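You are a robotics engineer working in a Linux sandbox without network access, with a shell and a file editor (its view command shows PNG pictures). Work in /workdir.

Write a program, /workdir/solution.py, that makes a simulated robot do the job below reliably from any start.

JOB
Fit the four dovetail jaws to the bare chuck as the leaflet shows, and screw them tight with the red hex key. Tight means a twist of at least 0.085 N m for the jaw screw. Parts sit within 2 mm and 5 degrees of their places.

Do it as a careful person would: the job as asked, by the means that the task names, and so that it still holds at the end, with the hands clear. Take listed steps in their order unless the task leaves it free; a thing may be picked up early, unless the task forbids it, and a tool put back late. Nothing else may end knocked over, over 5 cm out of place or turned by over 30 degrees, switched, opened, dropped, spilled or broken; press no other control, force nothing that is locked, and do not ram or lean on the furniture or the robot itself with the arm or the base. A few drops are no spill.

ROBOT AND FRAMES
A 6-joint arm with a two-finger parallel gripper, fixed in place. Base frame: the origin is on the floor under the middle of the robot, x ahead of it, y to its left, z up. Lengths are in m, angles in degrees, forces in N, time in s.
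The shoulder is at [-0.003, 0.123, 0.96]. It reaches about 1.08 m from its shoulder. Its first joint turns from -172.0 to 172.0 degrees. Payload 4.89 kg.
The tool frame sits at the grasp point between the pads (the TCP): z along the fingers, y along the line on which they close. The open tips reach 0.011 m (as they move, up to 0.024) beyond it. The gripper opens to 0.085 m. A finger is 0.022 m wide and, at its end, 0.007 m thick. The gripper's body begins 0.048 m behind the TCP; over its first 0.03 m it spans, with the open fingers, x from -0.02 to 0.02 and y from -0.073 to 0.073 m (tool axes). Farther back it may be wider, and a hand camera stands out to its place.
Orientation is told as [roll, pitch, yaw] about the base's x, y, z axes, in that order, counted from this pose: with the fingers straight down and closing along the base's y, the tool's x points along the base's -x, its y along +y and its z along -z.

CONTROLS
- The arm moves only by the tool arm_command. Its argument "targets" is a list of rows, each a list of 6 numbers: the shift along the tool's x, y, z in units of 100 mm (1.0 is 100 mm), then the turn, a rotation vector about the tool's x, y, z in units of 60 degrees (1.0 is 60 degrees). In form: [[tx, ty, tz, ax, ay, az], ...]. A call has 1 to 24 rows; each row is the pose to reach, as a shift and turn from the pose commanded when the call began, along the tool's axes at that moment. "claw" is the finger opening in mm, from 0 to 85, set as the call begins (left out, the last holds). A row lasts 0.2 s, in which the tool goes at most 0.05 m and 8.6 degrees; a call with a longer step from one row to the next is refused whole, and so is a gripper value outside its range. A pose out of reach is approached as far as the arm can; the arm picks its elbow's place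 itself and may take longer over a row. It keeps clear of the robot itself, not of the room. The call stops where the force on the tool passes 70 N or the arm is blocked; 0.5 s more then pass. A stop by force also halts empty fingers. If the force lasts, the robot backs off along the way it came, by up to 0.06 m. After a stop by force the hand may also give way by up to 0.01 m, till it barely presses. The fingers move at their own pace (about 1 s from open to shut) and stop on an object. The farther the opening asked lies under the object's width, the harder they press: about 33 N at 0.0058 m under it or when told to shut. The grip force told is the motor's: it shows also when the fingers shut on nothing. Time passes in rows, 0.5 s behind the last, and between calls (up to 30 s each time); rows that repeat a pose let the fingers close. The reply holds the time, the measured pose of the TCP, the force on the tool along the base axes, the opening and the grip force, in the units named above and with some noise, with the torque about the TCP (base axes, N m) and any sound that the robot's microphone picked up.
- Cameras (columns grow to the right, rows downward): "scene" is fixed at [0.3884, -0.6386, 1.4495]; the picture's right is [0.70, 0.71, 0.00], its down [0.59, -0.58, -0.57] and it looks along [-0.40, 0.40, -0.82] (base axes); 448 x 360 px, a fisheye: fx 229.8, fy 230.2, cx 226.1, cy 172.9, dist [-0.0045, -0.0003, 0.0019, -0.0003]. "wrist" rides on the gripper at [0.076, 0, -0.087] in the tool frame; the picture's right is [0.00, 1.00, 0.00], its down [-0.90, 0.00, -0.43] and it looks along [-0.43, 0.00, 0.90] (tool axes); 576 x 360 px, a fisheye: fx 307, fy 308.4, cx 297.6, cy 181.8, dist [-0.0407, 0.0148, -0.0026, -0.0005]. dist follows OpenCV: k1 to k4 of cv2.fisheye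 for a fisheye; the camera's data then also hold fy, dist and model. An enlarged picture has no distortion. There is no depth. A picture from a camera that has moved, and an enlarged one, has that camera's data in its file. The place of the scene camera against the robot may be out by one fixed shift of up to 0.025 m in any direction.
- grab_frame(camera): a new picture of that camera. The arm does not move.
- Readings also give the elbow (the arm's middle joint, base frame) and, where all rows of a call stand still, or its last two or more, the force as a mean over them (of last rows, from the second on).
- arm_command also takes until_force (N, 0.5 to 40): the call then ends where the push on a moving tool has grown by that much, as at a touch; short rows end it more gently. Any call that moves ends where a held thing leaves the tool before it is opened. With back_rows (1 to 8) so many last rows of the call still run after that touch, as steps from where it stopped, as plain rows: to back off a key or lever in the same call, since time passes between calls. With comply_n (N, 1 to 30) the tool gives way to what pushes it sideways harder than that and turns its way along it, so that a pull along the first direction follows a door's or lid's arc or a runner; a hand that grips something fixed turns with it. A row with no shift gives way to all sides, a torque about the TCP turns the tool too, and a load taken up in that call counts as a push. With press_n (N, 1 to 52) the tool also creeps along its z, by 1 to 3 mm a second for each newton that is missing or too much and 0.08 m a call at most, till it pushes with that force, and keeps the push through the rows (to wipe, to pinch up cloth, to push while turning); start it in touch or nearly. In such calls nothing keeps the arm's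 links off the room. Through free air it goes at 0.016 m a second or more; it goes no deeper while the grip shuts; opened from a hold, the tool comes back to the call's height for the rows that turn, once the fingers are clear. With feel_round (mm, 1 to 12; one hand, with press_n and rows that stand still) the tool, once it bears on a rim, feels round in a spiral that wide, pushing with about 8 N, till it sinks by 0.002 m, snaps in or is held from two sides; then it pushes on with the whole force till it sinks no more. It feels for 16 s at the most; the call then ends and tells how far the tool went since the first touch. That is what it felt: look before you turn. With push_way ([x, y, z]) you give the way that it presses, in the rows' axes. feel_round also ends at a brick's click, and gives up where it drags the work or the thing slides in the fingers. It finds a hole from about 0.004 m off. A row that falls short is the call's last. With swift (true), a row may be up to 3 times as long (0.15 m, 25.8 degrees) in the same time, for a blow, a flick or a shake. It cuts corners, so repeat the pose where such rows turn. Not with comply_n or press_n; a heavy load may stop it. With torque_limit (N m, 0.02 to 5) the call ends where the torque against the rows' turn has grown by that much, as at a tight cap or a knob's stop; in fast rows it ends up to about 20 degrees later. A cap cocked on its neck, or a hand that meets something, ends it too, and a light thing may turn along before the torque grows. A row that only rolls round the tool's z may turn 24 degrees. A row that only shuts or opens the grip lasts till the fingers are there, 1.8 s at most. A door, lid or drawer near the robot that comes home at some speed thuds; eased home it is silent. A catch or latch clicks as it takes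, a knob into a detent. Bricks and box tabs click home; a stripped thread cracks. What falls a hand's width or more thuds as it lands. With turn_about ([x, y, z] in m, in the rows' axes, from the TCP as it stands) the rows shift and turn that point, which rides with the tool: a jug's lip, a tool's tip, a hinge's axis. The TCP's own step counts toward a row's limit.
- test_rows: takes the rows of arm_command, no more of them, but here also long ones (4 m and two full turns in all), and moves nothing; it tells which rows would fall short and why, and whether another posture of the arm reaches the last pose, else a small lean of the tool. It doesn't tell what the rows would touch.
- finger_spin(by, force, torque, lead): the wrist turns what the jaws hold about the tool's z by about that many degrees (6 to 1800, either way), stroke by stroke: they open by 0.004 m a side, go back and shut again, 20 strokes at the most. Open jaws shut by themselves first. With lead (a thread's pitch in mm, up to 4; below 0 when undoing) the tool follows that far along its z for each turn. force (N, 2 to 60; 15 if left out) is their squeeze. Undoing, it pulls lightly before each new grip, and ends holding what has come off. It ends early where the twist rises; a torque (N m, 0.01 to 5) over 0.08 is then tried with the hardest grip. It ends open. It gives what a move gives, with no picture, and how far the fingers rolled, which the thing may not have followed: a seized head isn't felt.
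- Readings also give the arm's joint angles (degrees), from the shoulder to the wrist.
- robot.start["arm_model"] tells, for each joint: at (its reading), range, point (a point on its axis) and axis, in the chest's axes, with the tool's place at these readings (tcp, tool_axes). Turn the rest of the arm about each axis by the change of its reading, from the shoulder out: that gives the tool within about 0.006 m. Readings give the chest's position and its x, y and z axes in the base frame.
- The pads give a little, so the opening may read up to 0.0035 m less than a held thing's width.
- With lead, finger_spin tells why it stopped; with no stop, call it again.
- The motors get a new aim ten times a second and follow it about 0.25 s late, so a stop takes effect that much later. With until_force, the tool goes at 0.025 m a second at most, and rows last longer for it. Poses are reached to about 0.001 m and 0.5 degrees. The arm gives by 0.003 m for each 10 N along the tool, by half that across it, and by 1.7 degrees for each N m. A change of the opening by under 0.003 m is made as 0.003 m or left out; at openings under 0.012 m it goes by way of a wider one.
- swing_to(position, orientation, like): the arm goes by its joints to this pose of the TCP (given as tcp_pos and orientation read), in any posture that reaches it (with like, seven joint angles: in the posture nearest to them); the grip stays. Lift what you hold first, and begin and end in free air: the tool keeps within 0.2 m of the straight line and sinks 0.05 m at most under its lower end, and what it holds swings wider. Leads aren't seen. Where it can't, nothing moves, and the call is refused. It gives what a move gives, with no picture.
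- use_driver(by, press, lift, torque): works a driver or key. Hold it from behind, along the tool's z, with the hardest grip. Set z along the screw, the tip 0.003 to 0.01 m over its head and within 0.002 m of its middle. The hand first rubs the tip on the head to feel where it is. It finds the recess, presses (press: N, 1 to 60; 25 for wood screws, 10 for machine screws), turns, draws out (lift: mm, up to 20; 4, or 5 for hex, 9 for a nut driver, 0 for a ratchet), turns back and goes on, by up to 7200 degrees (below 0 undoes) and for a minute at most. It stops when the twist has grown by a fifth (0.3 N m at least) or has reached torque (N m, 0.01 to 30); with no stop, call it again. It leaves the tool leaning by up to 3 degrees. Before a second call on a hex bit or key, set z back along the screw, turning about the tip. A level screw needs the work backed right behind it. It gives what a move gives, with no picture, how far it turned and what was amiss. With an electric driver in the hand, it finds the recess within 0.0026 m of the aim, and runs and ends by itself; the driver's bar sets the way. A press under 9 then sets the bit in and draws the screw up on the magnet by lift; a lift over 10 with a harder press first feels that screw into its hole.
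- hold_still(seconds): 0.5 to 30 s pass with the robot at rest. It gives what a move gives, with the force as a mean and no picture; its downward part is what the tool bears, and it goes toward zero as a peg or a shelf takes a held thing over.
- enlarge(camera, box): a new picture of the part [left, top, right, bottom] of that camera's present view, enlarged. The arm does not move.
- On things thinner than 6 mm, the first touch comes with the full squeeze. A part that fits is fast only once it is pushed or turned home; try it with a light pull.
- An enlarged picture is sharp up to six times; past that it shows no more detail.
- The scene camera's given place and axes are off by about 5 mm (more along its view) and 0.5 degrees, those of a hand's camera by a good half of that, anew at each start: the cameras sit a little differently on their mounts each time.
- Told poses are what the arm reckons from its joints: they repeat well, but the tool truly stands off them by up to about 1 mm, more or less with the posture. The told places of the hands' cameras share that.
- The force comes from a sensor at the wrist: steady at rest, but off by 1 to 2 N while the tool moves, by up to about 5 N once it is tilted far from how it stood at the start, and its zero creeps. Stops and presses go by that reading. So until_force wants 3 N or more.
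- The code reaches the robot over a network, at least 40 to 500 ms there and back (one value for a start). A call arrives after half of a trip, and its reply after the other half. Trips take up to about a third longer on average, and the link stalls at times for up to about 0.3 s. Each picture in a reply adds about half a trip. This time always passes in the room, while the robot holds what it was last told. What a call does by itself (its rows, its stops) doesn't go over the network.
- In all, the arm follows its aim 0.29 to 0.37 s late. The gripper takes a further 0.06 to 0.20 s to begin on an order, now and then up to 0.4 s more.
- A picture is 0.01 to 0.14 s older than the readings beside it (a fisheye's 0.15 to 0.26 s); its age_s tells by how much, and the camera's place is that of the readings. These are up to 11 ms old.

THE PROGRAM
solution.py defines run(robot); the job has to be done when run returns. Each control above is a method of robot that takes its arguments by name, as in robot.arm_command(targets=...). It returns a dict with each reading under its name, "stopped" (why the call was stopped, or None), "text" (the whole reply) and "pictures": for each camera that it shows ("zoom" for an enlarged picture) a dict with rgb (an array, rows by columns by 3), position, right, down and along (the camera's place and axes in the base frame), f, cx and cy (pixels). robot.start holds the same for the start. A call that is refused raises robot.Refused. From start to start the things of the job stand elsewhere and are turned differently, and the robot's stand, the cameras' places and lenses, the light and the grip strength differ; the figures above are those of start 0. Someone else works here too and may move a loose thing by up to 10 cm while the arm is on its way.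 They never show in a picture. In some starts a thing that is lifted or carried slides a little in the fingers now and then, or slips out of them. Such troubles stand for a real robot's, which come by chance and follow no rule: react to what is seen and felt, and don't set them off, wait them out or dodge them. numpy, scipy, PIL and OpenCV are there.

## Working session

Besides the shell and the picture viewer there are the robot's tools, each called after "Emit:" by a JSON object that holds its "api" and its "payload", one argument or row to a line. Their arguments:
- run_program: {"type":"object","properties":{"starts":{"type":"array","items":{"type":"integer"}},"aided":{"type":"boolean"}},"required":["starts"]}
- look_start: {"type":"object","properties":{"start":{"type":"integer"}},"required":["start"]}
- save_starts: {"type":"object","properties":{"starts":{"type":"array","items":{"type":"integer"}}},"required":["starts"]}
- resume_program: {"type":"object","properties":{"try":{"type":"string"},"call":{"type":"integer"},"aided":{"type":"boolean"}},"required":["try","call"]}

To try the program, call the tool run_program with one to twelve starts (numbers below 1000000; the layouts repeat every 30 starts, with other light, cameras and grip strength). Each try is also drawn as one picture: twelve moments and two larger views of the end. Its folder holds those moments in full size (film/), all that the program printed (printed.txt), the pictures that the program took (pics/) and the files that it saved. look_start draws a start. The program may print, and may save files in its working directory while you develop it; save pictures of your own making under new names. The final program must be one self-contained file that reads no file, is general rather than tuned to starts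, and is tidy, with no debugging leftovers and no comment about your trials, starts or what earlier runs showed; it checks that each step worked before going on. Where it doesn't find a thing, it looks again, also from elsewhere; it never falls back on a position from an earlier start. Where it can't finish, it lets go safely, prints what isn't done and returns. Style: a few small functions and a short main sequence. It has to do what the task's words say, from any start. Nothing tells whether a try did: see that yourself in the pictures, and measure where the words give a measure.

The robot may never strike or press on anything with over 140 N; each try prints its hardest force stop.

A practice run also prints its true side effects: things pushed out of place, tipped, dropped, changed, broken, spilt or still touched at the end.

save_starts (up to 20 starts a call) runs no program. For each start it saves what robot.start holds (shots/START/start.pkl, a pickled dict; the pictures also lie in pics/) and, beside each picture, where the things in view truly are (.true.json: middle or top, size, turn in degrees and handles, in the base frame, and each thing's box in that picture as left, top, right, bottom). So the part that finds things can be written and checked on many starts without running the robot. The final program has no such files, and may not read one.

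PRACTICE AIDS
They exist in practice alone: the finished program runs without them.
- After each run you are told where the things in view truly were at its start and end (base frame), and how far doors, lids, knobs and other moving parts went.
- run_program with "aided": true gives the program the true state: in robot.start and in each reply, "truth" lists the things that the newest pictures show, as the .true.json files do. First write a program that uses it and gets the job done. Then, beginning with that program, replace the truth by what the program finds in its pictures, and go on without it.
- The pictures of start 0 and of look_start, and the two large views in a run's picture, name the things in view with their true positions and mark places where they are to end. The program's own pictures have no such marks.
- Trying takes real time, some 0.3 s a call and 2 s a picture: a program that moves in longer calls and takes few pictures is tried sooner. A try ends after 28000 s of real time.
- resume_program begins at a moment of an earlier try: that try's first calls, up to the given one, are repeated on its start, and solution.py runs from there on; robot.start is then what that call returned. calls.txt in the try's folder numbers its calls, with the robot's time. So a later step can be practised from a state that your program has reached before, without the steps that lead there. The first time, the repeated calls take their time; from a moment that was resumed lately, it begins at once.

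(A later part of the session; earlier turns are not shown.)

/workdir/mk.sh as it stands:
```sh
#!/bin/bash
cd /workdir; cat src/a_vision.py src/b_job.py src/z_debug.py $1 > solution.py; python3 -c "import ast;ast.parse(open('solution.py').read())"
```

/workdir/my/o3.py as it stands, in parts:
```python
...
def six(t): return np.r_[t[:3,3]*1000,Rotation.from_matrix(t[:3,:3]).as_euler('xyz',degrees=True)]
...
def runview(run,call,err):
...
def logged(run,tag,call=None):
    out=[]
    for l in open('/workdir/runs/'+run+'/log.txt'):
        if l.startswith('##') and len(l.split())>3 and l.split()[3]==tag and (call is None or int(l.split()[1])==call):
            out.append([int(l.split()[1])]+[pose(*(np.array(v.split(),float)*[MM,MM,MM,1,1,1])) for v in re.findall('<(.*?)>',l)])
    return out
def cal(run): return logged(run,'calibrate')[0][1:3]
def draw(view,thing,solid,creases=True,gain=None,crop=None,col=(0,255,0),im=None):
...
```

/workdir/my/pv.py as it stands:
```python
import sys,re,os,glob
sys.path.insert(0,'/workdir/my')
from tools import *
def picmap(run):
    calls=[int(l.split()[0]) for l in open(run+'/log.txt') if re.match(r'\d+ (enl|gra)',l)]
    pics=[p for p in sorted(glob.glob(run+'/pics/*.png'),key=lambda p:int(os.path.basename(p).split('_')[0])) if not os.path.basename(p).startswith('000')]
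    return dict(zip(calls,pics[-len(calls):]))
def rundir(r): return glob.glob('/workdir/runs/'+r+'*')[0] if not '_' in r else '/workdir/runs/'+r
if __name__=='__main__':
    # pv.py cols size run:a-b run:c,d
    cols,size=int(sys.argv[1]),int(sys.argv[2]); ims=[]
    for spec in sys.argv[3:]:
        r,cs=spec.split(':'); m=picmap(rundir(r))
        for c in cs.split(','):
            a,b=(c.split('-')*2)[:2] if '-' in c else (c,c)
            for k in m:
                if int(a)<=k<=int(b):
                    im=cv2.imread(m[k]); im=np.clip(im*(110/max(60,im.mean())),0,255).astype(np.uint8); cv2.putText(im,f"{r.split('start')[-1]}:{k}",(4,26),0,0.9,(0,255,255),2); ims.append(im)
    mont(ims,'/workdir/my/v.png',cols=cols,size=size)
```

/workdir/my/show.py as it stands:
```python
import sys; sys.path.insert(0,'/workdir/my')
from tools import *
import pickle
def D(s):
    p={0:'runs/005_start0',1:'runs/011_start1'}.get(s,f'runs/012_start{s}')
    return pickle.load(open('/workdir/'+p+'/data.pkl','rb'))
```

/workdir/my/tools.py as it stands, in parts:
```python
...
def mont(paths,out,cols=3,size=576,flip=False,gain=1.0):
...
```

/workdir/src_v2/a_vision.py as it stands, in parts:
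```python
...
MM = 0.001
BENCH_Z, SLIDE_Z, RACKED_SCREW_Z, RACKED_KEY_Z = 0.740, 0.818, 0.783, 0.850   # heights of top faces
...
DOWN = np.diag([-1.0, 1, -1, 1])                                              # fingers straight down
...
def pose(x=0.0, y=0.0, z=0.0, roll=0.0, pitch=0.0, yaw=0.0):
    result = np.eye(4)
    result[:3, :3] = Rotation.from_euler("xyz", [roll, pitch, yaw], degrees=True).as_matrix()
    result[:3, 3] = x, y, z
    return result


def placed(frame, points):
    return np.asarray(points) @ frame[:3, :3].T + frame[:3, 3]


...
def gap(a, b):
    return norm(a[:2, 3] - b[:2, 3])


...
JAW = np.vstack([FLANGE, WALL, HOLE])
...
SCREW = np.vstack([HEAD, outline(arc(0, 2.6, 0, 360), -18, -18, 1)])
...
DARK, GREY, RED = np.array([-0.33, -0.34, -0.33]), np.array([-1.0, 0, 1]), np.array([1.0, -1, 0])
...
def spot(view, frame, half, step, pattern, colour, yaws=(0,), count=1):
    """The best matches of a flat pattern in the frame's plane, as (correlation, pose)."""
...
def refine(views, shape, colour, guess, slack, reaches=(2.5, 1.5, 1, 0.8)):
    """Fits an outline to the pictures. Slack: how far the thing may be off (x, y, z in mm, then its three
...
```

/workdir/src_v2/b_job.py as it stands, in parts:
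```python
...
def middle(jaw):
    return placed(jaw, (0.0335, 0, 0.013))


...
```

```bash
cd /workdir && python3 - <<'E'
p='src/a_vision.py'; s=open(p).read()
s=s.replace('''def refine(views, solid, colour, guess, slack, reaches=(2.5, 1.5, 1, 0.8)):
    """Fits a solid to the pictures. Slack: how far it may be off (x, y, z in mm, then its three angles) and,
    with six more, the camera. Gives the pose, the share of its edges that were found and the camera's error."""
    slack = np.pad(slack, (0, 12 - len(slack))) * np.tile([MM, MM, MM, 1, 1, 1], 2)
''','''def refine(views, solid, guess, slack, reaches=(2.5, 1.5, 1, 0.8), axes=np.eye(4), colour=None):
    """Fits a solid to the pictures. Slack: how far it may be off along the axes (mm) and about them and,
    with six more, the camera. Gives the pose, the share of its edges that were found and the camera's error."""
    slack = np.pad(slack, (0, 12 - len(slack))) * np.tile([MM, MM, MM, 1, 1, 1], 2)
    pivot = pose(*placed(guess, solid.middle) - axes[:3, 3]) @ axes
''')
s=s.replace("return guess @ pose(*solid.middle) @ pose(*values[:6]) @ pose(*-solid.middle), error","return pivot @ pose(*values[:6]) @ inv(pivot) @ guess, error")
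open(p,'w').write(s)
E
cd my && cat > t13.py <<'E'
from o3 import *
from multiprocessing import Pool
S=(0,1,2,3,5,7,9,13)
def calls(run):
    return [(int(l.split()[0]),l.split()[1]) for l in open('/workdir/runs/'+run+'/log.txt') if re.match(r'\d+ (enl|gra)',l)]
UP=pose(-JAW.middle[0])
def one(s):
    out=[]
    R=f'014_start{s}'; ch,err=cal(R); t=time.time(); fr=pose(z=-SLIDE_Z)@ch
    c=logged(R,'limits')[0][0]; v=runview(R,c,err)
    js=[l[1] for l in logged(R,'read_jaw') if l[0]<logged(R,'plan')[0][0]+1]
    r=spot(v,fr@pose(-.04,.04,BENCH_Z),0.3,0.003,JAW,GREY,[pose(yaw=a)@UP for a in range(0,360,15)],count=10)
    out.append(f'{s} wide '+str([(round(float(a),2),round(min(norm(placed(b,JAW.middle)-placed(j,JAW.middle)) for j in js)*1000)) for a,b in r])+f' {time.time()-t:.1f}')
    r=spot(v,fr@pose(z=RACKED_KEY_Z),0.33,0.003,KEY,RED,[pose(yaw=a) for a in range(0,180,6)],count=2)
    k=logged(R,'read_key')[0]
    out.append(f'   key '+str([(round(float(a),2),round(gap(b,k[1])*1000)) for a,b in r]))
    for c,k in logged(R,'read_key'):
        v=runview(R,c,err); t=time.time()
        sc,g=spot(v,pose(*k[:2,3]+.004,RACKED_KEY_Z),0.03,0.001,KEY,RED,[pose(yaw=a) for a in range(0,180,6)])[0]
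        f=refine([v],KEY,g,(5,5,0,1,1,5),(4,2.5,1.5,1)); f2=refine([v],KEY,g,(5,5,0,1,1,5),(4,2.5,1.5,1),colour=RED)
        out.append(f'   readkey {c} {sc:.2f} {f.share:.2f} {six(inv(k)@f.pose)} red {f2.share:.2f} {six(inv(k)@f2.pose)} {time.time()-t:.1f}')
    for c,j in logged(R,'read_jaw')[:9]:
        v=runview(R,c,err); t=time.time(); j=j@pose(.001); m=placed(j,JAW.middle)
        fs=[]
        for st in range(0,360,90):
            sc,g=spot(v,pose(m[0]+.004,m[1]-.003,BENCH_Z),0.06,0.0015,JAW,GREY,[pose(yaw=a)@UP for a in range(st,st+90,6)])[0]
            fs.append((refine([v],JAW,g,(5,5,0,0,0,10),(4,3,2,1.5,1,.8)),sc))
        f=max(fs,key=lambda f:f[0].share)[0]
        out.append(f'   jaw {c} '+' '.join(f'{sc:.2f}/{f.share:.2f}' for f,sc in fs)+f' {six(inv(j@pose(.03))@f.pose@pose(.03))[[0,1,5]]} {time.time()-t:.1f}')
    return '\n'.join(out)
if __name__=='__main__':
    with Pool(2) as P: print('\n'.join(P.map(one,S)))
E
OMP_NUM_THREADS=1 OPENBLAS_NUM_THREADS=1 python3 t13.py
```

```text
0 wide [(0.84, 3), (0.83, 3), (0.81, 5), (0.58, 85), (0.54, 171), (0.52, 71), (0.48, 162), (0.47, 118), (0.43, 97), (0.43, 212)] 0.2
   key [(0.83, 3), (0.56, 199)]
   readkey 18 0.56 0.72 [ 1.14  0.05 -0.   -0.68  0.37 -0.34] red 0.54 [ 0.98  0.   -0.01 -0.58  0.56 -0.45] 0.3
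   readkey 143 0.56 0.72 [-0.67  0.01 -0.   -0.65  0.43 -0.24] red 0.57 [-0.86 -0.02 -0.01 -0.64  0.52 -0.34] 0.3
   readkey 263 0.69 0.99 [ 0.68  0.09 -0.    0.01  0.16 -0.  ] red 0.98 [ 0.61  0.11 -0.   -0.01  0.1  -0.01] 0.3
   jaw 19 0.81/0.35 0.78/0.83 0.89/0.84 0.81/0.33 [ 0.15  0.04 -0.06] 0.5
   jaw 20 0.72/0.27 0.78/0.31 0.78/0.95 0.90/0.96 [ 0.42 -0.26 -0.01] 0.9
   jaw 21 0.61/0.15 0.88/0.96 0.61/0.23 0.78/0.31 [ 0.05  0.26 -0.01] 0.5
   jaw 22 0.67/0.22 0.60/0.21 0.61/0.25 0.68/0.22 [ 80.7  -32.45 119.9 ] 0.5
   jaw 25 0.87/0.90 0.74/0.27 0.78/0.29 0.88/0.90 [ 0.06 -0.23 -0.05] 0.6
   jaw 30 0.71/0.27 0.82/0.32 0.76/0.82 0.89/0.83 [ 0.19 -0.11 -0.06] 0.5
   jaw 59 0.81/0.85 0.80/0.37 0.70/0.34 0.87/0.85 [0.02 0.19 0.15] 0.5
   jaw 85 0.82/0.25 0.76/0.87 0.88/0.87 0.72/0.25 [ 0.25 -0.11  0.02] 0.8
   jaw 114 0.61/0.21 0.87/0.87 0.58/0.14 0.81/0.40 [ 0.11 -0.2  -0.2 ] 0.5
1 wide [(0.85, 4), (0.84, 4), (0.58, 125), (0.55, 220), (0.53, 140), (0.5, 77), (0.46, 200), (0.42, 98), (0.41, 127), (0.39, 96)] 0.3
   key [(0.82, 2), (0.56, 289)]
   readkey 20 0.51 0.64 [ 0.21 -0.05 -0.   -0.44 -0.11  0.34] red 0.55 [ 0.16 -0.1  -0.   -0.57 -0.07  0.15] 0.3
   readkey 70 0.50 0.65 [ 0.17 -0.05 -0.   -0.46 -0.15  0.37] red 0.55 [ 0.13 -0.12 -0.   -0.57 -0.09  0.17] 0.3
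   readkey 151 0.51 0.66 [ 0.28 -0.01 -0.   -0.43 -0.1   0.34] red 0.55 [ 0.21 -0.07 -0.   -0.53 -0.07  0.15] 0.3
   readkey 166 0.51 0.64 [ 0.28  0.01 -0.   -0.45 -0.08  0.36] red 0.57 [ 0.22 -0.05 -0.   -0.52  0.    0.17] 0.4
   readkey 180 0.51 0.64 [ 0.3  -0.03 -0.   -0.48 -0.06  0.32] red 0.56 [ 0.25 -0.09 -0.   -0.55  0.04  0.11] 0.5
   jaw 21 0.87/0.84 0.86/0.84 0.76/0.34 0.74/0.28 [0.15 0.21 0.07] 0.5
   jaw 22 0.85/0.83 0.64/0.25 0.68/0.35 0.59/0.29 [-0.08  0.17  0.03] 0.5
   jaw 23 0.42/0.36 0.41/0.22 0.48/0.41 0.47/0.48 [7.29 6.88 0.42] 0.6
   jaw 26 0.69/0.24 0.80/0.32 0.75/0.27 0.88/0.84 [-0.01 -0.03 -0.04] 1.0
   jaw 27 0.40/0.24 0.54/0.39 0.46/0.31 0.55/0.91 [-0.   -0.23 -0.03] 0.5
   jaw 31 0.69/0.28 0.83/0.32 0.76/0.29 0.89/0.88 [ 0.01 -0.21 -0.15] 0.5
   jaw 56 0.88/0.87 0.86/0.86 0.81/0.43 0.73/0.31 [0.23 0.2  0.12] 0.5
   jaw 71 0.65/0.24 0.88/0.86 0.70/0.26 0.80/0.34 [0.26 0.08 0.08] 0.5
   jaw 72 0.85/0.83 0.64/0.19 0.69/0.35 0.59/0.26 [-0.02  0.19  0.03] 0.5
2 wide [(0.85, 1), (0.83, 6), (0.83, 2), (0.58, 85), (0.56, 1), (0.56, 101), (0.52, 73), (0.49, 200), (0.48, 101), (0.44, 229)] 0.2
   key [(0.81, 3), (0.55, 170)]
   readkey 18 0.60 0.75 [ 0.26 -0.06 -0.   -0.23  0.14 -0.4 ] red 0.55 [ 0.22 -0.03 -0.   -0.24  0.13 -0.31] 0.3
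   readkey 40 0.61 0.75 [ 0.22 -0.15 -0.   -0.26  0.1  -0.37] red 0.55 [ 0.21 -0.13 -0.   -0.22  0.12 -0.27] 0.3
   readkey 61 0.60 0.75 [-0.07 -0.06 -0.   -0.25  0.14 -0.37] red 0.56 [-0.1  -0.05 -0.   -0.23  0.17 -0.32] 0.3
   readkey 170 0.60 0.74 [ 0.24 -0.11 -0.   -0.26  0.09 -0.34] red 0.55 [ 0.23 -0.1  -0.   -0.22  0.07 -0.26] 0.3
   readkey 184 0.61 0.76 [ 0.45 -0.05 -0.   -0.28  0.15 -0.38] red 0.56 [ 0.41 -0.04 -0.   -0.24  0.21 -0.34] 0.3
   readkey 198 0.61 0.75 [ 0.25 -0.15 -0.   -0.23  0.11 -0.37] red 0.55 [ 0.24 -0.12 -0.   -0.25  0.07 -0.3 ] 0.3
   jaw 19 0.62/0.41 0.87/0.94 0.67/0.23 0.76/0.28 [ 0.45  0.02 -0.03] 0.5
   jaw 20 0.79/0.31 0.68/0.19 0.88/0.78 0.72/0.32 [ 0.19 -0.12 -0.11] 0.6
   jaw 21 0.76/0.31 0.61/0.11 0.90/0.88 0.62/0.19 [ 0.22 -0.1  -0.05] 0.5
   jaw 22 0.76/0.27 0.86/0.71 0.90/0.72 0.75/0.24 [ 0.24 -0.04  0.27] 1.1
   jaw 26 0.83/0.27 0.60/0.15 0.90/0.85 0.59/0.16 [ 0.08 -0.12 -0.09] 0.5
   jaw 41 0.74/0.23 0.89/0.83 0.78/0.83 0.82/0.33 [ 0.26 -0.04  0.03] 0.5
   jaw 42 0.79/0.30 0.68/0.21 0.88/0.78 0.72/0.31 [ 0.2  -0.12 -0.11] 0.5
   jaw 43 0.62/0.95 0.87/0.96 0.67/0.25 0.76/0.29 [ 0.43  0.09 -0.  ] 0.7
   jaw 44 0.76/0.28 0.87/0.73 0.89/0.73 0.75/0.24 [ 0.23 -0.16  0.14] 0.5
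3 wide [(0.84, 4), (0.82, 4), (0.58, 109), (0.56, 129), (0.54, 108), (0.51, 11), (0.48, 148), (0.45, 111), (0.43, 53), (0.4, 74)] 0.3
   key [(0.56, 336), (0.47, 259)]
   readkey 26 0.00 0.18 [ -23.11   25.93   -0.01    0.37    0.82 -102.47] red 0.03 [ -21.45   29.98   -0.      0.04   -0.04 -103.8 ] 0.4
   readkey 52 0.00 0.18 [ -22.93   25.83   -0.01    0.29    0.87 -102.47] red 0.05 [ -22.49   32.99   -0.     -0.31    0.11 -100.8 ] 0.3
   readkey 170 0.00 0.16 [ -23.07   25.77   -0.01    0.32    0.84 -102.21] red 0.05 [-23.03  32.02  -0.    -0.4    0.16 -99.84] 0.6
   readkey 204 0.00 0.17 [ -22.97   25.93   -0.01    0.31    0.88 -102.21] red 0.06 [ -22.94   32.38   -0.     -0.29    0.13 -100.06] 0.3
   jaw 20 0.84/0.80 0.69/0.20 0.68/0.29 0.71/0.22 [-0.35 -0.44  0.06] 0.6
   jaw 21 0.76/0.32 0.62/0.09 0.90/0.87 0.63/0.15 [ 0.57  0.45 -0.08] 0.5
   jaw 22 0.42/0.29 0.38/0.37 0.41/0.20 0.41/0.27 [-42.6   30.78 132.31] 0.5
   jaw 23 0.39/0.19 0.39/0.22 0.45/0.13 0.48/0.15 [ 71.56 -16.56 144.21] 0.8
   jaw 27 0.75/0.23 0.73/0.23 0.90/0.89 0.67/0.89 [0.75 0.15 0.01] 0.7
   jaw 28 0.68/0.93 0.86/0.93 0.72/0.21 0.71/0.16 [-0.06  0.39  0.03] 0.8
   jaw 32 0.83/0.31 0.79/0.31 0.88/0.88 0.71/0.19 [ 0.36 -0.2  -0.09] 0.7
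   jaw 45 0.85/0.80 0.69/0.22 0.68/0.29 0.71/0.23 [-0.39 -0.45  0.28] 1.1
   jaw 46 0.77/0.32 0.62/0.12 0.90/0.88 0.63/0.14 [ 0.53  0.43 -0.08] 1.0
5 wide [(0.85, 3), (0.85, 2), (0.57, 93), (0.54, 144), (0.53, 149), (0.51, 210), (0.5, 246), (0.49, 232), (0.49, 198), (0.49, 171)] 0.2
   key [(0.79, 4), (0.55, 260)]
   readkey 18 0.47 0.61 [-0.36 -0.27 -0.   -0.6  -0.09  0.42] red 0.51 [-0.39 -0.39 -0.   -0.21  0.2   0.08] 0.4
   readkey 135 0.47 0.62 [-0.3  -0.24 -0.   -0.54 -0.11  0.45] red 0.52 [-0.3  -0.35 -0.   -0.15  0.05  0.19] 0.5
   readkey 250 0.70 0.95 [ 0.69 -0.2  -0.   -0.03  0.29  0.35] red 0.96 [ 0.61 -0.02 -0.   -0.06  0.32  0.03] 0.3
   jaw 19 0.88/0.87 0.73/0.23 0.74/0.31 0.87/0.87 [ 0.43 -0.1  -0.03] 0.8
   jaw 20 0.77/0.26 0.70/0.26 0.90/0.91 0.65/0.14 [0.1  0.3  0.07] 1.1
   jaw 21 0.42/0.27 0.35/0.21 0.42/0.14 0.44/0.14 [-40.97 -41.64 -41.54] 1.1
   jaw 22 0.50/0.13 0.46/0.14 0.45/0.12 0.52/0.10 [ 17.73  -3.35 -80.85] 0.9
   jaw 25 0.88/0.91 0.70/0.27 0.76/0.31 0.68/0.25 [ 0.48 -0.16 -0.01] 0.9
   jaw 26 0.78/0.30 0.66/0.19 0.85/0.88 0.62/0.18 [-0.04  0.21 -0.17] 0.9
   jaw 30 0.83/0.30 0.67/0.25 0.89/0.86 0.64/0.13 [ 0.12  0.08 -0.08] 0.8
   jaw 55 0.86/0.85 0.79/0.27 0.79/0.27 0.70/0.85 [ 0.14 -0.1   0.11] 1.1
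   jaw 81 0.82/0.28 0.75/0.28 0.86/0.87 0.69/0.15 [ 0.12  0.11 -0.14] 0.6
7 wide [(0.85, 4), (0.78, 3), (0.67, 6), (0.6, 122), (0.59, 134), (0.56, 97), (0.53, 82), (0.52, 126), (0.51, 131), (0.51, 132)] 0.2
   key [(0.81, 4), (0.52, 205)]
   readkey 18 0.66 0.73 [-0.09 -0.28 -0.   -0.32  0.29 -0.28] red 0.56 [-0.04 -0.22 -0.   -0.36  0.17 -0.21] 0.4
   readkey 176 0.66 0.74 [-0.24 -0.31 -0.   -0.34  0.29 -0.18] red 0.56 [-0.14 -0.24 -0.   -0.34  0.07 -0.07] 0.7
   readkey 296 0.69 0.98 [-0.27 -0.08 -0.   -0.03  0.04  0.07] red 0.93 [-0.35 -0.06 -0.   -0.05  0.11  0.12] 0.7
   jaw 19 0.85/0.78 0.69/0.24 0.70/0.32 0.69/0.77 [ 0.19  0.11 -0.06] 0.7
   jaw 20 0.75/0.19 0.66/0.21 0.88/0.94 0.63/0.13 [ 0.15  0.04 -0.05] 0.8
   jaw 21 0.74/0.30 0.76/0.29 0.86/0.79 0.85/0.79 [-0.09  0.01 -0.11] 0.5
   jaw 22 0.40/0.16 0.43/0.16 0.44/0.22 0.49/0.22 [  3.53  -9.94 159.24] 0.7
   jaw 25 0.87/0.92 0.63/0.22 0.75/0.24 0.67/0.24 [ 0.31 -0.07  0.03] 0.5
   jaw 29 0.87/0.84 0.66/0.20 0.82/0.33 0.71/0.20 [ 0.02 -0.03  0.01] 1.3
   jaw 56 0.81/0.24 0.75/0.28 0.89/0.85 0.84/0.85 [ 0.19 -0.04  0.1 ] 0.7
   jaw 85 0.69/0.18 0.68/0.20 0.84/0.92 0.61/0.12 [ 0.39 -0.06 -0.02] 0.5
   jaw 104 0.79/0.78 0.78/0.33 0.82/0.33 0.89/0.78 [ 0.12  0.   -0.2 ] 1.0
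9 wide [(0.84, 3), (0.82, 2), (0.57, 55), (0.56, 124), (0.53, 156), (0.5, 146), (0.49, 167), (0.46, 205), (0.42, 121), (0.39, 72)] 0.5
   key [(0.82, 1), (0.56, 274)]
   readkey 18 0.52 0.75 [-0.3  -0.37 -0.   -0.26 -0.07  0.07] red 0.57 [-0.31 -0.32 -0.   -0.36 -0.1   0.03] 0.4
   readkey 168 0.52 0.75 [-0.49 -0.35 -0.   -0.29 -0.09  0.15] red 0.57 [-0.47 -0.32 -0.   -0.27 -0.1   0.13] 0.6
   readkey 285 0.67 0.94 [-0.3   0.05 -0.    0.   -0.48 -0.01] red 0.91 [-0.35  0.07 -0.    0.01 -0.49 -0.03] 0.6
   jaw 19 0.61/0.26 0.88/0.90 0.60/0.31 0.79/0.36 [-0.18 -0.01 -0.13] 0.7
   jaw 20 0.73/0.30 0.64/0.90 0.89/0.90 0.75/0.23 [ 0.22  0.46 -0.09] 0.7
   jaw 23 0.80/0.32 0.67/0.27 0.90/0.86 0.65/0.19 [ 0.22  0.4  -0.16] 1.0
   jaw 24 0.76/0.30 0.64/0.18 0.90/0.94 0.72/0.24 [ 0.09  0.32 -0.03] 1.1
   jaw 28 0.82/0.27 0.71/0.25 0.88/0.87 0.66/0.17 [ 0.21  0.14 -0.06] 0.8
   jaw 52 0.83/0.32 0.66/0.20 0.88/0.84 0.75/0.31 [ 0.09 -0.12  0.07] 0.5
   jaw 80 0.75/0.34 0.64/0.28 0.82/0.84 0.74/0.29 [ 0.   -0.14  0.38] 0.5
   jaw 99 0.83/0.86 0.80/0.37 0.71/0.30 0.86/0.86 [ 0.1  -0.01  0.1 ] 0.5
   jaw 127 0.65/0.26 0.78/0.98 0.52/0.18 0.67/0.23 [0.2  0.12 0.13] 0.5
13 wide [(0.84, 4), (0.82, 3), (0.81, 2), (0.72, 0), (0.57, 108), (0.57, 83), (0.55, 102), (0.52, 138), (0.47, 156), (0.42, 102)] 0.4
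   key [(0.82, 6), (0.53, 305)]
   readkey 18 0.48 0.71 [ 0.24 -0.3  -0.   -0.25 -0.04  0.6 ] red 0.51 [ 0.2  -0.38 -0.   -0.25  0.18  0.43] 0.3
   readkey 152 0.43 0.30 [15.56 -0.12 -0.01 -0.65 -0.71  0.56] red 0.20 [18.48 -0.36 -0.   -0.32  0.23 -0.13] 0.4
   readkey 269 0.66 0.96 [-0.07 -0.16 -0.    0.04  0.   -0.04] red 0.92 [-0.14 -0.15 -0.    0.04 -0.   -0.01] 0.4
   jaw 19 0.79/0.40 0.65/0.25 0.90/0.94 0.73/0.33 [ 0.06 -0.09 -0.05] 0.9
   jaw 20 0.70/0.20 0.88/0.95 0.72/0.94 0.76/0.32 [ 0.27 -0.1  -0.04] 1.1
   jaw 21 0.80/0.35 0.62/0.25 0.89/0.87 0.60/0.27 [ 0.14 -0.01  0.16] 1.1
   jaw 22 0.88/0.77 0.71/0.32 0.74/0.32 0.67/0.78 [ 0.31  0.11 -0.1 ] 0.8
   jaw 26 0.82/0.40 0.65/0.32 0.88/0.81 0.66/0.34 [ 0.   -0.04  0.03] 0.6
   jaw 54 0.70/0.38 0.89/0.83 0.71/0.42 0.82/0.48 [0.29 0.09 0.05] 0.9
   jaw 79 0.86/0.85 0.80/0.37 0.80/0.44 0.71/0.37 [0.3  0.07 0.13] 0.5
   jaw 108 0.80/0.40 0.58/0.37 0.84/0.88 0.59/0.38 [0.29 0.12 0.16] 0.5
   jaw 126 0.74/0.38 0.89/0.85 0.84/0.84 0.81/0.45 [0.29 0.13 0.02] 0.5
```

```bash
cd /workdir/my && cat > t14.py <<'E'
from o3 import *
from multiprocessing import Pool
S=(0,3,5,7,9,13)
def one(s):
    out=[]; ims=[]
    R=f'014_start{s}'; ch,err=cal(R); t=time.time(); fr=pose(z=-SLIDE_Z)@ch
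    RS=logged(R,'read_screw'); HS=logged(R,'held_screw')
    for i,(c,j) in enumerate(RS):
        v=runview(R,c,err); t=time.time()
        sc,g=spot(v,pose(.003,-.002)@j,0.012,0.0005,SCREW,DARK,[np.eye(4)],margin=.004)[0]
        f=refine([v],SCREW,g,(3,3,0 if i%2==0 else 1),(2,1.2,.8),colour=DARK)
        f2=refine([v],SCREW,g,(3,3,0 if i%2==0 else 1),(2,1.2,.8))
        o=f'{s} screw {c} {sc:.2f} {f.share:.2f} {six(inv(j)@f.pose)[:3]} | {f2.share:.2f} {six(inv(j)@f2.pose)[:3]}'
        if i<2: ims.append(draw(v,f2.pose,SCREW,crop=1.2))
        if i%2==0:
            vv=runview(R,HS[i][0]-2,err); held=inv(vv.tool)@j if 0 else None
            for c2,_ in HS[i:i+2]:
                v=runview(R,c2,err); g=v.tool@inv(pose(.005,0,.019)@DOWN)
                f=refine([v],SCREW,g,(2,.5,2,.5,4),(2,1.2,.8),v.tool,DARK); f2=refine([v],SCREW,g,(2,.5,2,.5,4),(2,1.2,.8),v.tool)
                d=lambda f:six(inv(g)@f.pose@pose(z=-.018)@pose(z=.018))[[0,1,2,4]]
                o+=f'\n      held {c2} {f.share:.2f} {d(f)} | {f2.share:.2f} {d(f2)}'
                if i==0: ims.append(draw(v,f2.pose,SCREW,crop=1.2))
        out.append(o)
    return '\n'.join(out),ims
if __name__=='__main__':
    with Pool(2) as P: r=P.map(one,S)
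    print('\n'.join(x[0] for x in r[:3])); mont([i for x in r for i in x[1]],'v.png',cols=8,size=190)
E
export OMP_NUM_THREADS=1 OPENBLAS_NUM_THREADS=1; python3 t14.py
```

```text
multiprocessing.pool.RemoteTraceback: 
"""
Traceback (most recent call last):
  File "/workdir/my/t14.py", line 16, in one
    vv=runview(R,HS[i][0]-2,err); held=inv(vv.tool)@j if 0 else None
  File "/workdir/my/o3.py", line 19, in runview
    return View(load(m[call]),tool,w,err)
                     ~^^^^^^
KeyError: 155
"""

The above exception was the direct cause of the following exception:

Traceback (most recent call last):
  File "/workdir/my/t14.py", line 26, in <module>
    with Pool(2) as P: r=P.map(one,S)
                         ~~~~~^^^^^^^
KeyError: 155
```

View /workdir/my/v.png

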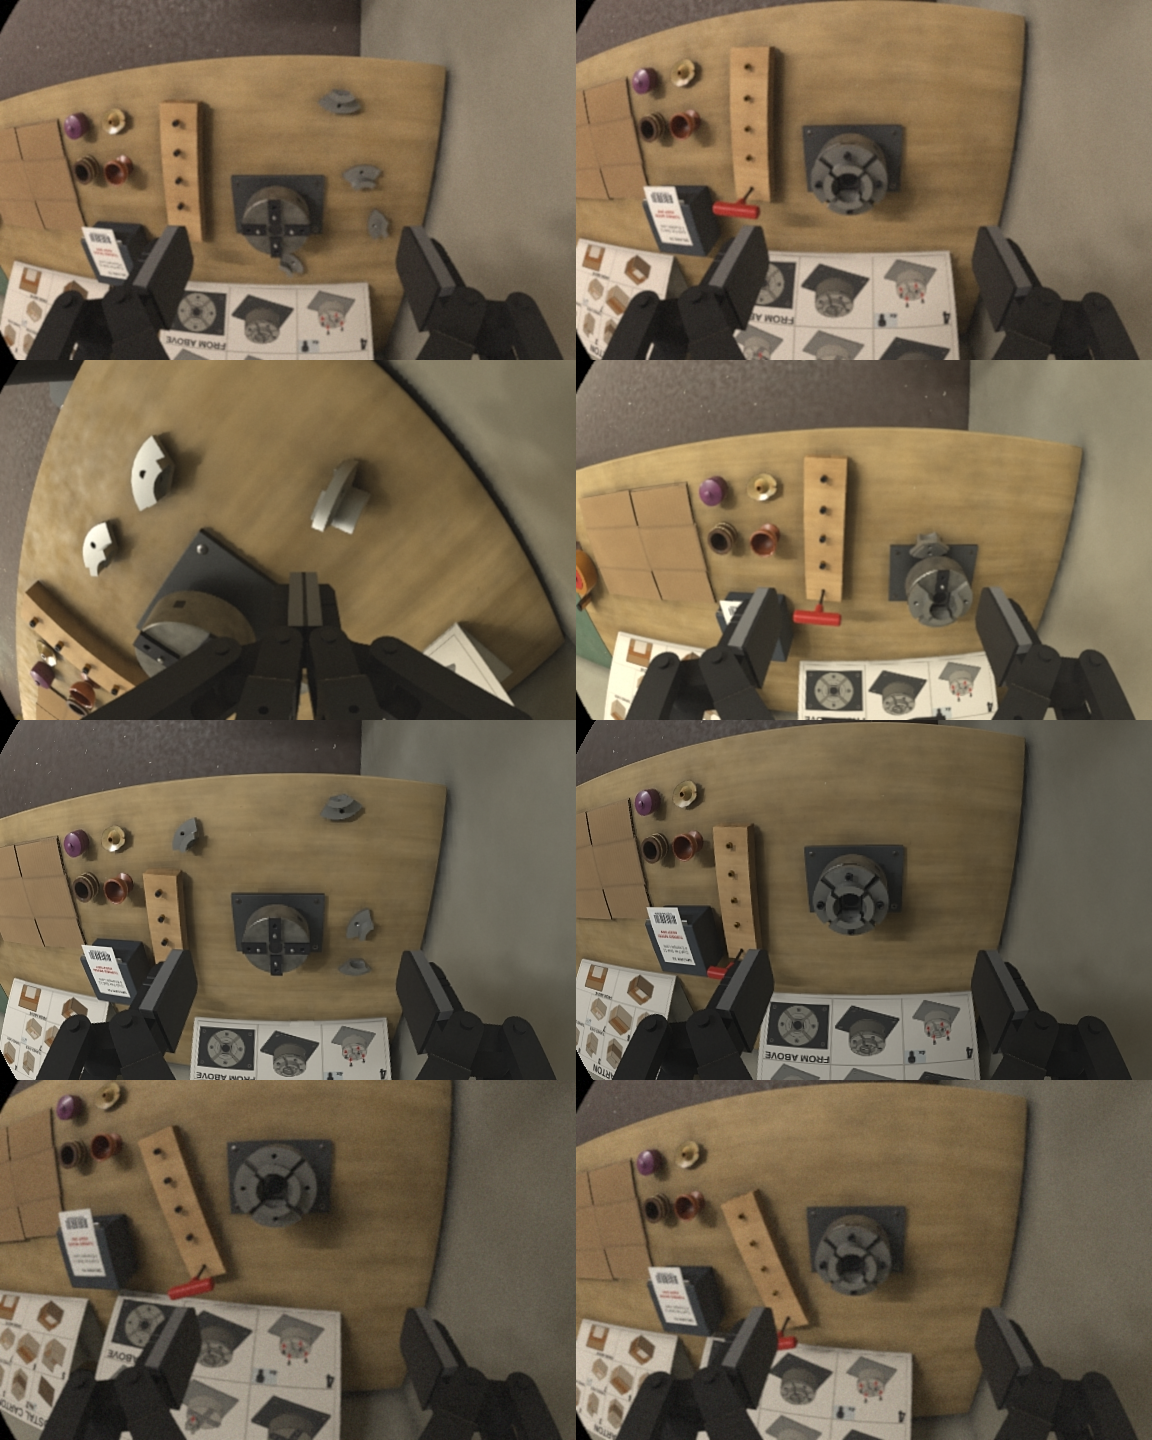

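```bash
cd /workdir/my && sed -i '/vv=runview/d' t14.py && export OMP_NUM_THREADS=1 OPENBLAS_NUM_THREADS=1; python3 t14.py
```

```text
0 screw 149 0.64 0.85 [0.09 0.13 0.  ] | 0.75 [0.05 0.09 0.  ]
      held 157 0.30 [ 0.99 -0.47  0.94 -0.18] | 0.56 [ 0.81  0.28  0.14 -1.63]
      held 161 0.31 [ 0.48  0.52  0.56 -0.93] | 0.51 [ 0.42 -0.28  0.1  -0.33]
0 screw 171 0.74 0.70 [ 0.03 -0.02  0.04] | 0.69 [ 0.07 -0.03  0.12]
0 screw 179 0.64 0.87 [ 0.05 -0.    0.  ] | 0.73 [ 0.02 -0.02  0.  ]
      held 187 0.42 [ 0.7  -0.12  0.64 -0.28] | 0.48 [ 0.14  0.3  -0.12 -1.69]
      held 191 0.54 [-0.17 -0.71  0.34 -1.55] | 0.65 [-0.32  0.43 -0.35 -0.67]
0 screw 200 0.60 0.55 [-4.94 -1.38 -0.01] | 0.66 [-4.76 -1.16  0.01]
0 screw 207 0.68 0.86 [-0.1  -0.08  0.  ] | 0.70 [-0.09 -0.04  0.  ]
      held 214 0.84 [ 0.3   0.28  0.22 -0.55] | 0.82 [ 0.05  0.31  0.52 -0.93]
      held 218 0.86 [ 0.4   0.48  0.29 -0.64] | 0.85 [ 0.25  0.51  0.52 -0.91]
0 screw 227 0.56 0.47 [ 1.54  0.02 -0.11] | 0.53 [ 1.59 -0.07 -0.12]
0 screw 234 0.65 0.84 [0.   0.05 0.  ] | 0.75 [-0.02  0.01  0.  ]
      held 242 0.29 [ 0.93 -0.36  0.91  1.39] | 0.66 [ 0.76  0.35  0.1  -0.12]
      held 246 0.19 [ 0.02 -0.37  0.16 -0.43] | 0.52 [0.44 0.27 0.49 2.03]
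0 screw 255 0.58 0.69 [-0.06  0.11  0.07] | 0.68 [-0.    0.13  0.14]
3 screw 210 0.68 0.85 [0.15 0.18 0.  ] | 0.80 [0.11 0.14 0.  ]
      held 218 0.29 [ 0.46 -0.16  0.31  0.25] | 0.58 [ 0.65 -0.38  0.25  0.08]
      held 222 0.20 [-0.41  0.29 -0.19 -0.3 ] | 0.48 [-0.4  -0.18  0.14  0.49]
3 screw 231 0.71 0.71 [0.27 0.15 0.09] | 0.62 [0.47 0.14 0.16]
3 screw 239 0.69 0.84 [0.07 0.17 0.  ] | 0.80 [0.04 0.14 0.  ]
      held 247 0.30 [ 0.02  0.22  0.3  -0.09] | 0.60 [ 0.28 -0.4   0.43  0.03]
      held 251 0.17 [-0.07 -0.07  0.02 -1.55] | 0.46 [0.42 0.07 0.69 1.18]
3 screw 260 0.56 0.33 [-5.54 -0.97  0.02] | 0.34 [-5.12 -0.52 -0.02]
3 screw 267 0.73 0.82 [-0.11 -0.21  0.  ] | 0.71 [-0.11 -0.16  0.  ]
      held 275 0.84 [-0.13 -0.64  0.28 -0.92] | 0.84 [-0.36 -0.63  0.53 -1.43]
      held 279 0.84 [ 0.05 -0.67  0.53 -0.86] | 0.80 [-0.16 -0.68  0.78 -1.26]
3 screw 287 0.53 0.39 [ 1.48 -0.15 -0.14] | 0.47 [ 1.28 -0.1  -0.14]
3 screw 295 0.68 0.85 [0.15 0.21 0.  ] | 0.78 [0.11 0.19 0.  ]
      held 303 0.33 [ 0.77  0.13  0.68 -0.27] | 0.58 [ 1.11 -0.3   0.69 -0.19]
      held 308 0.15 [ 0.51  0.48  0.49 -0.71] | 0.53 [ 0.59 -0.29  0.79  0.64]
3 screw 317 0.60 0.67 [0.07 0.14 0.07] | 0.62 [0.12 0.15 0.15]
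5 screw 141 0.64 0.87 [-0.12 -0.05  0.  ] | 0.77 [-0.16 -0.07  0.  ]
      held 149 0.17 [-0.38  0.06 -0.26 -0.51] | 0.62 [ 0.39  0.07  0.44 -0.63]
      held 153 0.36 [ 0.42  0.45  0.57 -0.62] | 0.40 [ 0.31  0.44  0.25 -0.63]
5 screw 159 0.72 0.67 [-1.31 -0.06  0.03] | 0.62 [-1.22 -0.06  0.13]
5 screw 167 0.64 0.83 [-0.17 -0.02  0.  ] | 0.74 [-0.19 -0.05  0.  ]
      held 175 0.24 [-0.32 -0.34  0.07 -1.56] | 0.49 [ 1.37  0.18  0.57 -0.3 ]
      held 179 0.38 [ 0.13 -0.48  0.45 -1.18] | 0.48 [-0.14 -0.36  0.02 -0.78]
5 screw 189 0.62 0.38 [-5.83 -1.09  0.09] | 0.59 [-5.13 -0.25  0.02]
5 screw 196 0.68 0.82 [ 0.14 -0.    0.  ] | 0.68 [0.17 0.05 0.  ]
      held 201 0.75 [ 0.17  0.4   0.33 -0.86] | 0.80 [-0.02  0.4   0.54 -1.28]
      held 205 0.75 [-0.32  0.46  0.03 -1.02] | 0.77 [-0.45  0.47  0.19 -1.29]
5 screw 214 0.55 0.61 [ 0.58  0.15 -0.23] | 0.55 [ 0.77  0.18 -0.2 ]
5 screw 221 0.64 0.87 [-0.14  0.03  0.  ] | 0.78 [-0.16 -0.    0.  ]
      held 229 0.29 [ 0.81 -0.22  0.71  0.91] | 0.55 [ 0.91  0.16  0.22 -0.18]
      held 233 0.12 [ 0.45 -0.08  0.4  -0.23] | 0.50 [0.58 0.19 0.52 1.7 ]
5 screw 242 0.60 0.69 [-0.14  0.05  0.08] | 0.63 [-0.08  0.06  0.16]
```

View /workdir/my/v.png

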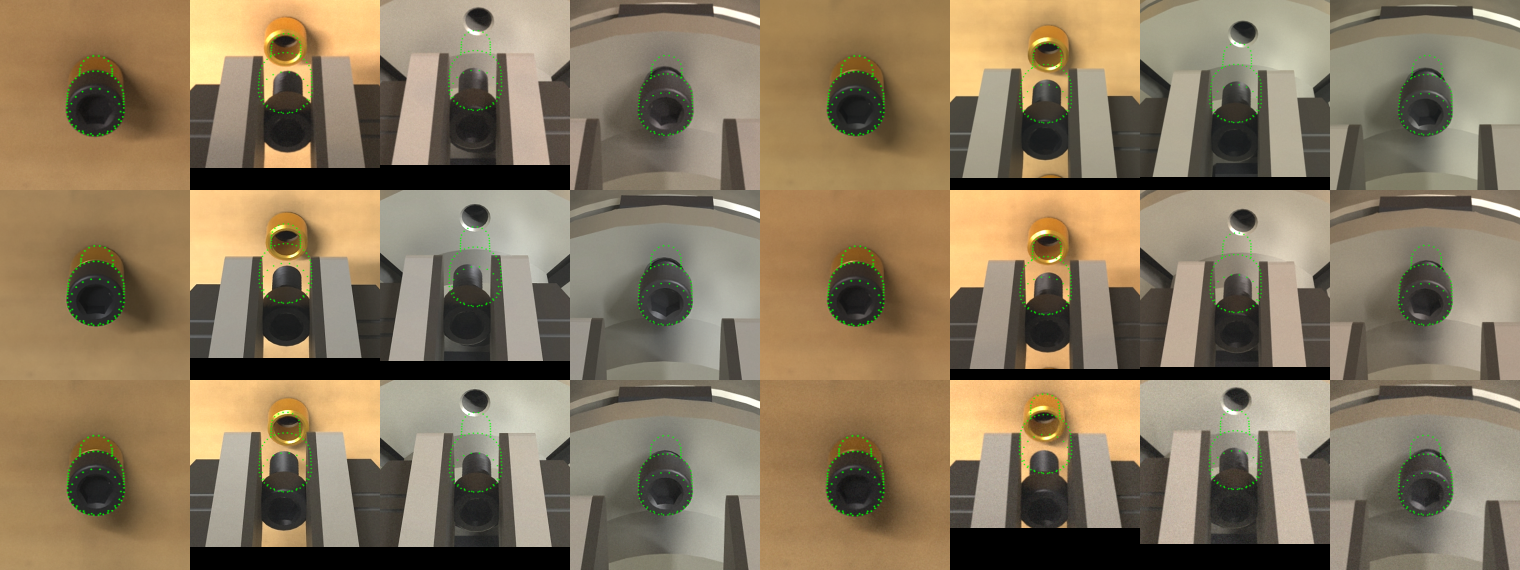

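```bash
cd /workdir/my && cat > t14.py <<'E'
from o3 import *
from multiprocessing import Pool
S=(0,3,5,7,9,13)
def one(s):
    out=[]; ims=[]
    R=f'014_start{s}'; ch,err=cal(R); t=time.time(); fr=pose(z=-SLIDE_Z)@ch
    RS=logged(R,'read_screw'); HS=logged(R,'held_screw')
    for k,yaw in enumerate((-90,90,0,180)):
        seat=ch@pose(z=-.003,yaw=yaw); o=f'{s} screw{k}'
        for c2,_ in HS[2*k:2*k+2]:
            v=runview(R,c2,err); g=v.tool@inv(pose(.005,0,.019,yaw=0 if k==2 else 180)@DOWN)
            f=refine([v],SCREW,g,(2,.5,2,.5,4),(2,1.2,.8),v.tool,DARK)
            o+=f' | held {f.share:.2f} tip {placed(inv(g)@f.pose,(0,0,-.018))*1000+(0,0,18)}'
        c=RS[2*k+1][0]; v=runview(R,c,err); g=seat@pose(.039,0,.021)
        f=refine([v],SCREW,g,(1,1,1),(2,1.2,.8),colour=DARK); o+=f' | in {f.share:.2f} {six(inv(g)@f.pose)[:3]}'
        c=logged(R,'seated')[4+k][0]; v=runview(R,c,err)
        f=refine([v],SCREW,g,(1,1,1),(2,1.2,.8),colour=DARK); o+=f' | empty {f.share:.2f}'
        out.append(o)
    for c,*_ in logged(R,'seated'):
        v=runview(R,c,err); 
        seat=min((ch@pose(z=-.003,yaw=y) for y in (-90,90,0,180)),key=lambda t:norm(placed(inv(v.pose),placed(t,JAW.middle))[:2]))
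        f=refine([v],JAW,seat,(1,1,0,0,0,1)); f6=refine([v],JAW,seat,(2,2,3,3,3,3)); fu=refine([v],JAW,pose(z=.003)@seat,(1,1,0,0,0,1))
        out.append(f'   seated {c} {f.share:.2f} {six(inv(seat)@f.pose@pose(.039))[[0,1,5]]} 6dof {f6.share:.2f} {six(inv(seat)@f6.pose@pose(.03))} up {fu.share:.2f}')
    for c,_,j in logged(R,'held_jaw'):
        v=runview(R,c,err); j=j@pose(.001)
        f=refine([v],JAW,j,(3,1,3,.5,4,4),axes=v.tool)
        out.append(f'   heldjaw {c} {f.share:.2f} {six(inv(j@pose(.03))@f.pose@pose(.03))}')
    return '\n'.join(out),ims
if __name__=='__main__':
    with Pool(2) as P: r=P.map(one,S)
    print('\n'.join(x[0] for x in r[:2])); print('\n'.join(l for x in r[2:] for l in x[0].split('\n') if 'screw' in l))
E
export OMP_NUM_THREADS=1 OPENBLAS_NUM_THREADS=1; python3 t14.py
```

```text
0 screw0 | held 0.83 tip [-0.05 -0.53 -0.08] | held 0.71 tip [ 0.39  0.63 -0.39] | in 0.69 [-0.01 -0.06  0.17] | empty 0.17
0 screw1 | held 0.91 tip [ 0.63 -0.45 -0.41] | held 0.62 tip [ 1.19 -0.75 -0.44] | in 0.72 [ 0.59  0.18 -0.42] | empty 0.23
0 screw2 | held 0.84 tip [0.47 0.28 0.22] | held 0.86 tip [0.6  0.48 0.29] | in 0.58 [-0.1   0.25 -0.03] | empty 0.21
0 screw3 | held 0.79 tip [-0.06 -0.51 -0.1 ] | held 0.82 tip [-0.32 -0.32  0.01] | in 0.72 [0.21 0.09 0.04] | empty 0.16
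   seated 55 0.75 [39.53 -0.33  0.32] 6dof 0.78 [30.41 -1.12  1.49 -0.37  0.19  0.5 ] up 0.78
   seated 81 0.86 [39.01  0.64  0.87] 6dof 0.88 [29.92  0.71  0.7  -0.33  0.18  0.9 ] up 0.80
   seated 108 0.87 [39.43 -0.19  0.3 ] 6dof 0.88 [30.42 -0.52  0.74  0.17 -0.14  0.37] up 0.77
   seated 139 0.83 [39.27 -0.22  0.72] 6dof 0.84 [30.19 -0.32  0.4   0.61  0.13  0.9 ] up 0.76
   seated 145 0.90 [39.57  0.09  0.5 ] 6dof 0.91 [30.86  0.    0.6  -0.14 -0.03  0.66] up 0.84
   seated 175 0.94 [39.34  0.53  0.73] 6dof 0.94 [30.4   0.44  0.67  0.04  0.87  0.89] up 0.71
   seated 203 0.76 [38.88  0.35  0.1 ] 6dof 0.74 [29.86  0.36  0.17  0.2  -0.22  0.15] up 0.64
   seated 230 0.95 [39.21  0.15  0.99] 6dof 0.94 [30.38  0.03  0.74  0.1   0.65  1.13] up 0.77
   heldjaw 38 0.85 [-0.07 -0.04 -0.17  0.34  0.19  0.33]
   heldjaw 43 0.81 [-0.09 -0.24  0.23  0.26  0.16  0.24]
   heldjaw 67 0.83 [ 0.02  0.1  -0.07 -0.4   0.23 -0.1 ]
   heldjaw 71 0.83 [-0.16  0.19 -0.25 -0.01  0.25 -0.1 ]
   heldjaw 93 0.83 [-0.12 -0.05  0.37  0.85  0.16  0.57]
   heldjaw 98 0.80 [-0.05 -0.28  0.19  0.14  0.2   0.06]
   heldjaw 122 0.85 [-0.07 -0.09  0.17  0.68  0.24  0.46]
   heldjaw 127 0.82 [-0.19 -0.15  0.43  0.89  0.23  0.48]
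3 screw0 | held 0.83 tip [0.34 0.52 0.12] | held 0.85 tip [ 0.86  0.42 -0.17] | in 0.70 [-0.02  0.07  0.18] | empty 0.15
3 screw1 | held 0.82 tip [0.49 0.7  0.1 ] | held 0.78 tip [-0.75 -0.15 -0.73] | in 0.57 [ 0.52 -0.02 -0.38] | empty 0.15
3 screw2 | held 0.84 tip [ 0.16 -0.65  0.28] | held 0.84 tip [ 0.32 -0.67  0.53] | in 0.59 [-0.    0.03  0.04] | empty 0.23
3 screw3 | held 0.85 tip [-0.56  0.5   0.45] | held 0.62 tip [-0.69  0.48 -0.05] | in 0.68 [ 0.01 -0.01  0.17] | empty 0.15
   seated 79 0.75 [39.42 -0.36 -0.15] 6dof 0.75 [30.32 -0.67  0.52 -0.37  0.25 -0.14] up 0.63
   seated 106 0.83 [38.78  0.48 -0.36] 6dof 0.84 [29.75  0.43 -0.22 -0.12  0.13 -0.4 ] up 0.73
   seated 133 0.83 [39.5  -0.14  0.17] 6dof 0.83 [30.56 -0.16  0.06  0.21 -0.24  0.15] up 0.64
   seated 198 0.72 [38.69 -0.23 -0.36] 6dof 0.72 [29.65 -0.19 -0.02 -0.06  0.14 -0.44] up 0.54
   seated 206 0.83 [39.52  0.42  0.12] 6dof 0.86 [30.67  0.35  0.25 -0.23 -0.06  0.3 ] up 0.68
   seated 235 0.94 [39.84  0.46 -0.21] 6dof 0.95 [30.51  0.53 -0.36  0.13  0.64 -0.31] up 0.52
   seated 263 0.77 [39.14 -0.    0.05] 6dof 0.77 [30.23  0.01 -0.3   0.11  0.05  0.06] up 0.59
   seated 290 0.96 [38.93 -0.2  -0.44] 6dof 0.94 [29.93 -0.11  0.22  0.16  0.41 -0.62] up 0.70
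   heldjaw 64 0.80 [ 0.19 -0.12 -0.31  0.11  0.03  0.17]
   heldjaw 68 0.78 [ 0.16 -0.36  0.04 -0.21  0.02  0.2 ]
   heldjaw 91 0.82 [-0.2  -0.02 -0.49 -0.27  0.21 -0.33]
   heldjaw 95 0.80 [-0.2   0.19 -0.09 -0.03  0.2  -0.12]
   heldjaw 118 0.80 [ 0.14  0.08 -0.3   0.52  0.09  0.31]
   heldjaw 122 0.81 [ 0.08 -0.38 -0.05 -0.2   0.06  0.23]
   heldjaw 182 0.81 [-0.13  0.07 -0.42 -0.24  0.15 -0.35]
   heldjaw 186 0.82 [-0.25  0.21 -0.11 -0.01  0.16 -0.41]
5 screw0 | held 0.89 tip [-0.54 -0.22  0.35] | held 0.75 tip [ 0.42  0.92 -0.14] | in 0.69 [-0.06 -0.07  0.18] | empty 0.18
5 screw1 | held 0.76 tip [-0.44 -0.09  0.39] | held 0.54 tip [ 0.39 -0.83 -0.94] | in 0.62 [ 0.42 -0.01 -0.29] | empty 0.15
5 screw2 | held 0.75 tip [0.44 0.4  0.33] | held 0.75 tip [0.   0.47 0.03] | in 0.61 [ 0.35 -0.15  0.25] | empty 0.22
5 screw3 | held 0.92 tip [-0.23 -0.27 -0.08] | held 0.95 tip [-0.43 -0.23 -0.06] | in 0.69 [-0.13 -0.04  0.23] | empty 0.18
7 screw0 | held 0.77 tip [ 0.1  -0.39 -0.4 ] | held 0.65 tip [-0.41 -0.2  -0.27] | in 0.69 [-0.03 -0.01  0.19] | empty 0.21
7 screw1 | held 0.80 tip [-0.53 -0.58 -0.08] | held 0.58 tip [ 0.5  -0.05 -0.9 ] | in 0.66 [ 0.48 -0.1  -0.34] | empty 0.13
7 screw2 | held 0.88 tip [ 0.36  0.63 -0.15] | held 0.88 tip [0.54 0.65 0.  ] | in 0.58 [0.28 0.61 0.17] | empty 0.25
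7 screw3 | held 0.55 tip [-0.57 -0.21  0.48] | held 0.73 tip [-0.28  0.14  0.15] | in 0.70 [-0.01 -0.23  0.15] | empty 0.16
9 screw0 | held 0.77 tip [-0.16  0.49 -0.14] | held 0.65 tip [ 0.04 -0.12 -0.48] | in 0.67 [0.05 0.03 0.12] | empty 0.18
9 screw1 | held 0.79 tip [-0.07  0.47 -0.16] | held 0.56 tip [-0.31  0.05 -0.52] | in 0.67 [ 0.19 -0.06 -0.16] | empty 0.15
9 screw2 | held 0.75 tip [-0.3  -0.29 -0.24] | held 0.81 tip [ 0.07 -0.5  -0.22] | in 0.58 [0.21 0.05 0.14] | empty 0.18
9 screw3 | held 0.79 tip [ 0.15  0.29 -0.4 ] | held 0.58 tip [0.68 0.31 0.01] | in 0.69 [-0.11  0.    0.2 ] | empty 0.16
13 screw0 | held 0.94 tip [-0.98  0.15  0.64] | held 0.80 tip [-0.49  0.22 -0.53] | in 0.75 [-0.08 -0.33  0.24] | empty 0.18
13 screw1 | held 0.95 tip [ 0.09  0.18 -0.14] | held 0.71 tip [-0.07 -0.68 -0.6 ] | in 0.66 [ 0.59 -0.37 -0.43] | empty 0.23
13 screw2 | held 0.94 tip [-0.15 -0.05 -0.17] | held 0.97 tip [ 0.78 -0.08  0.22] | in 0.61 [0.06 0.55 0.08] | empty 0.25
13 screw3 | held 0.94 tip [-0.46  0.33  0.14] | held 0.88 tip [-0.62  0.08  0.19] | in 0.80 [ 0.08 -0.19  0.12] | empty 0.16
```

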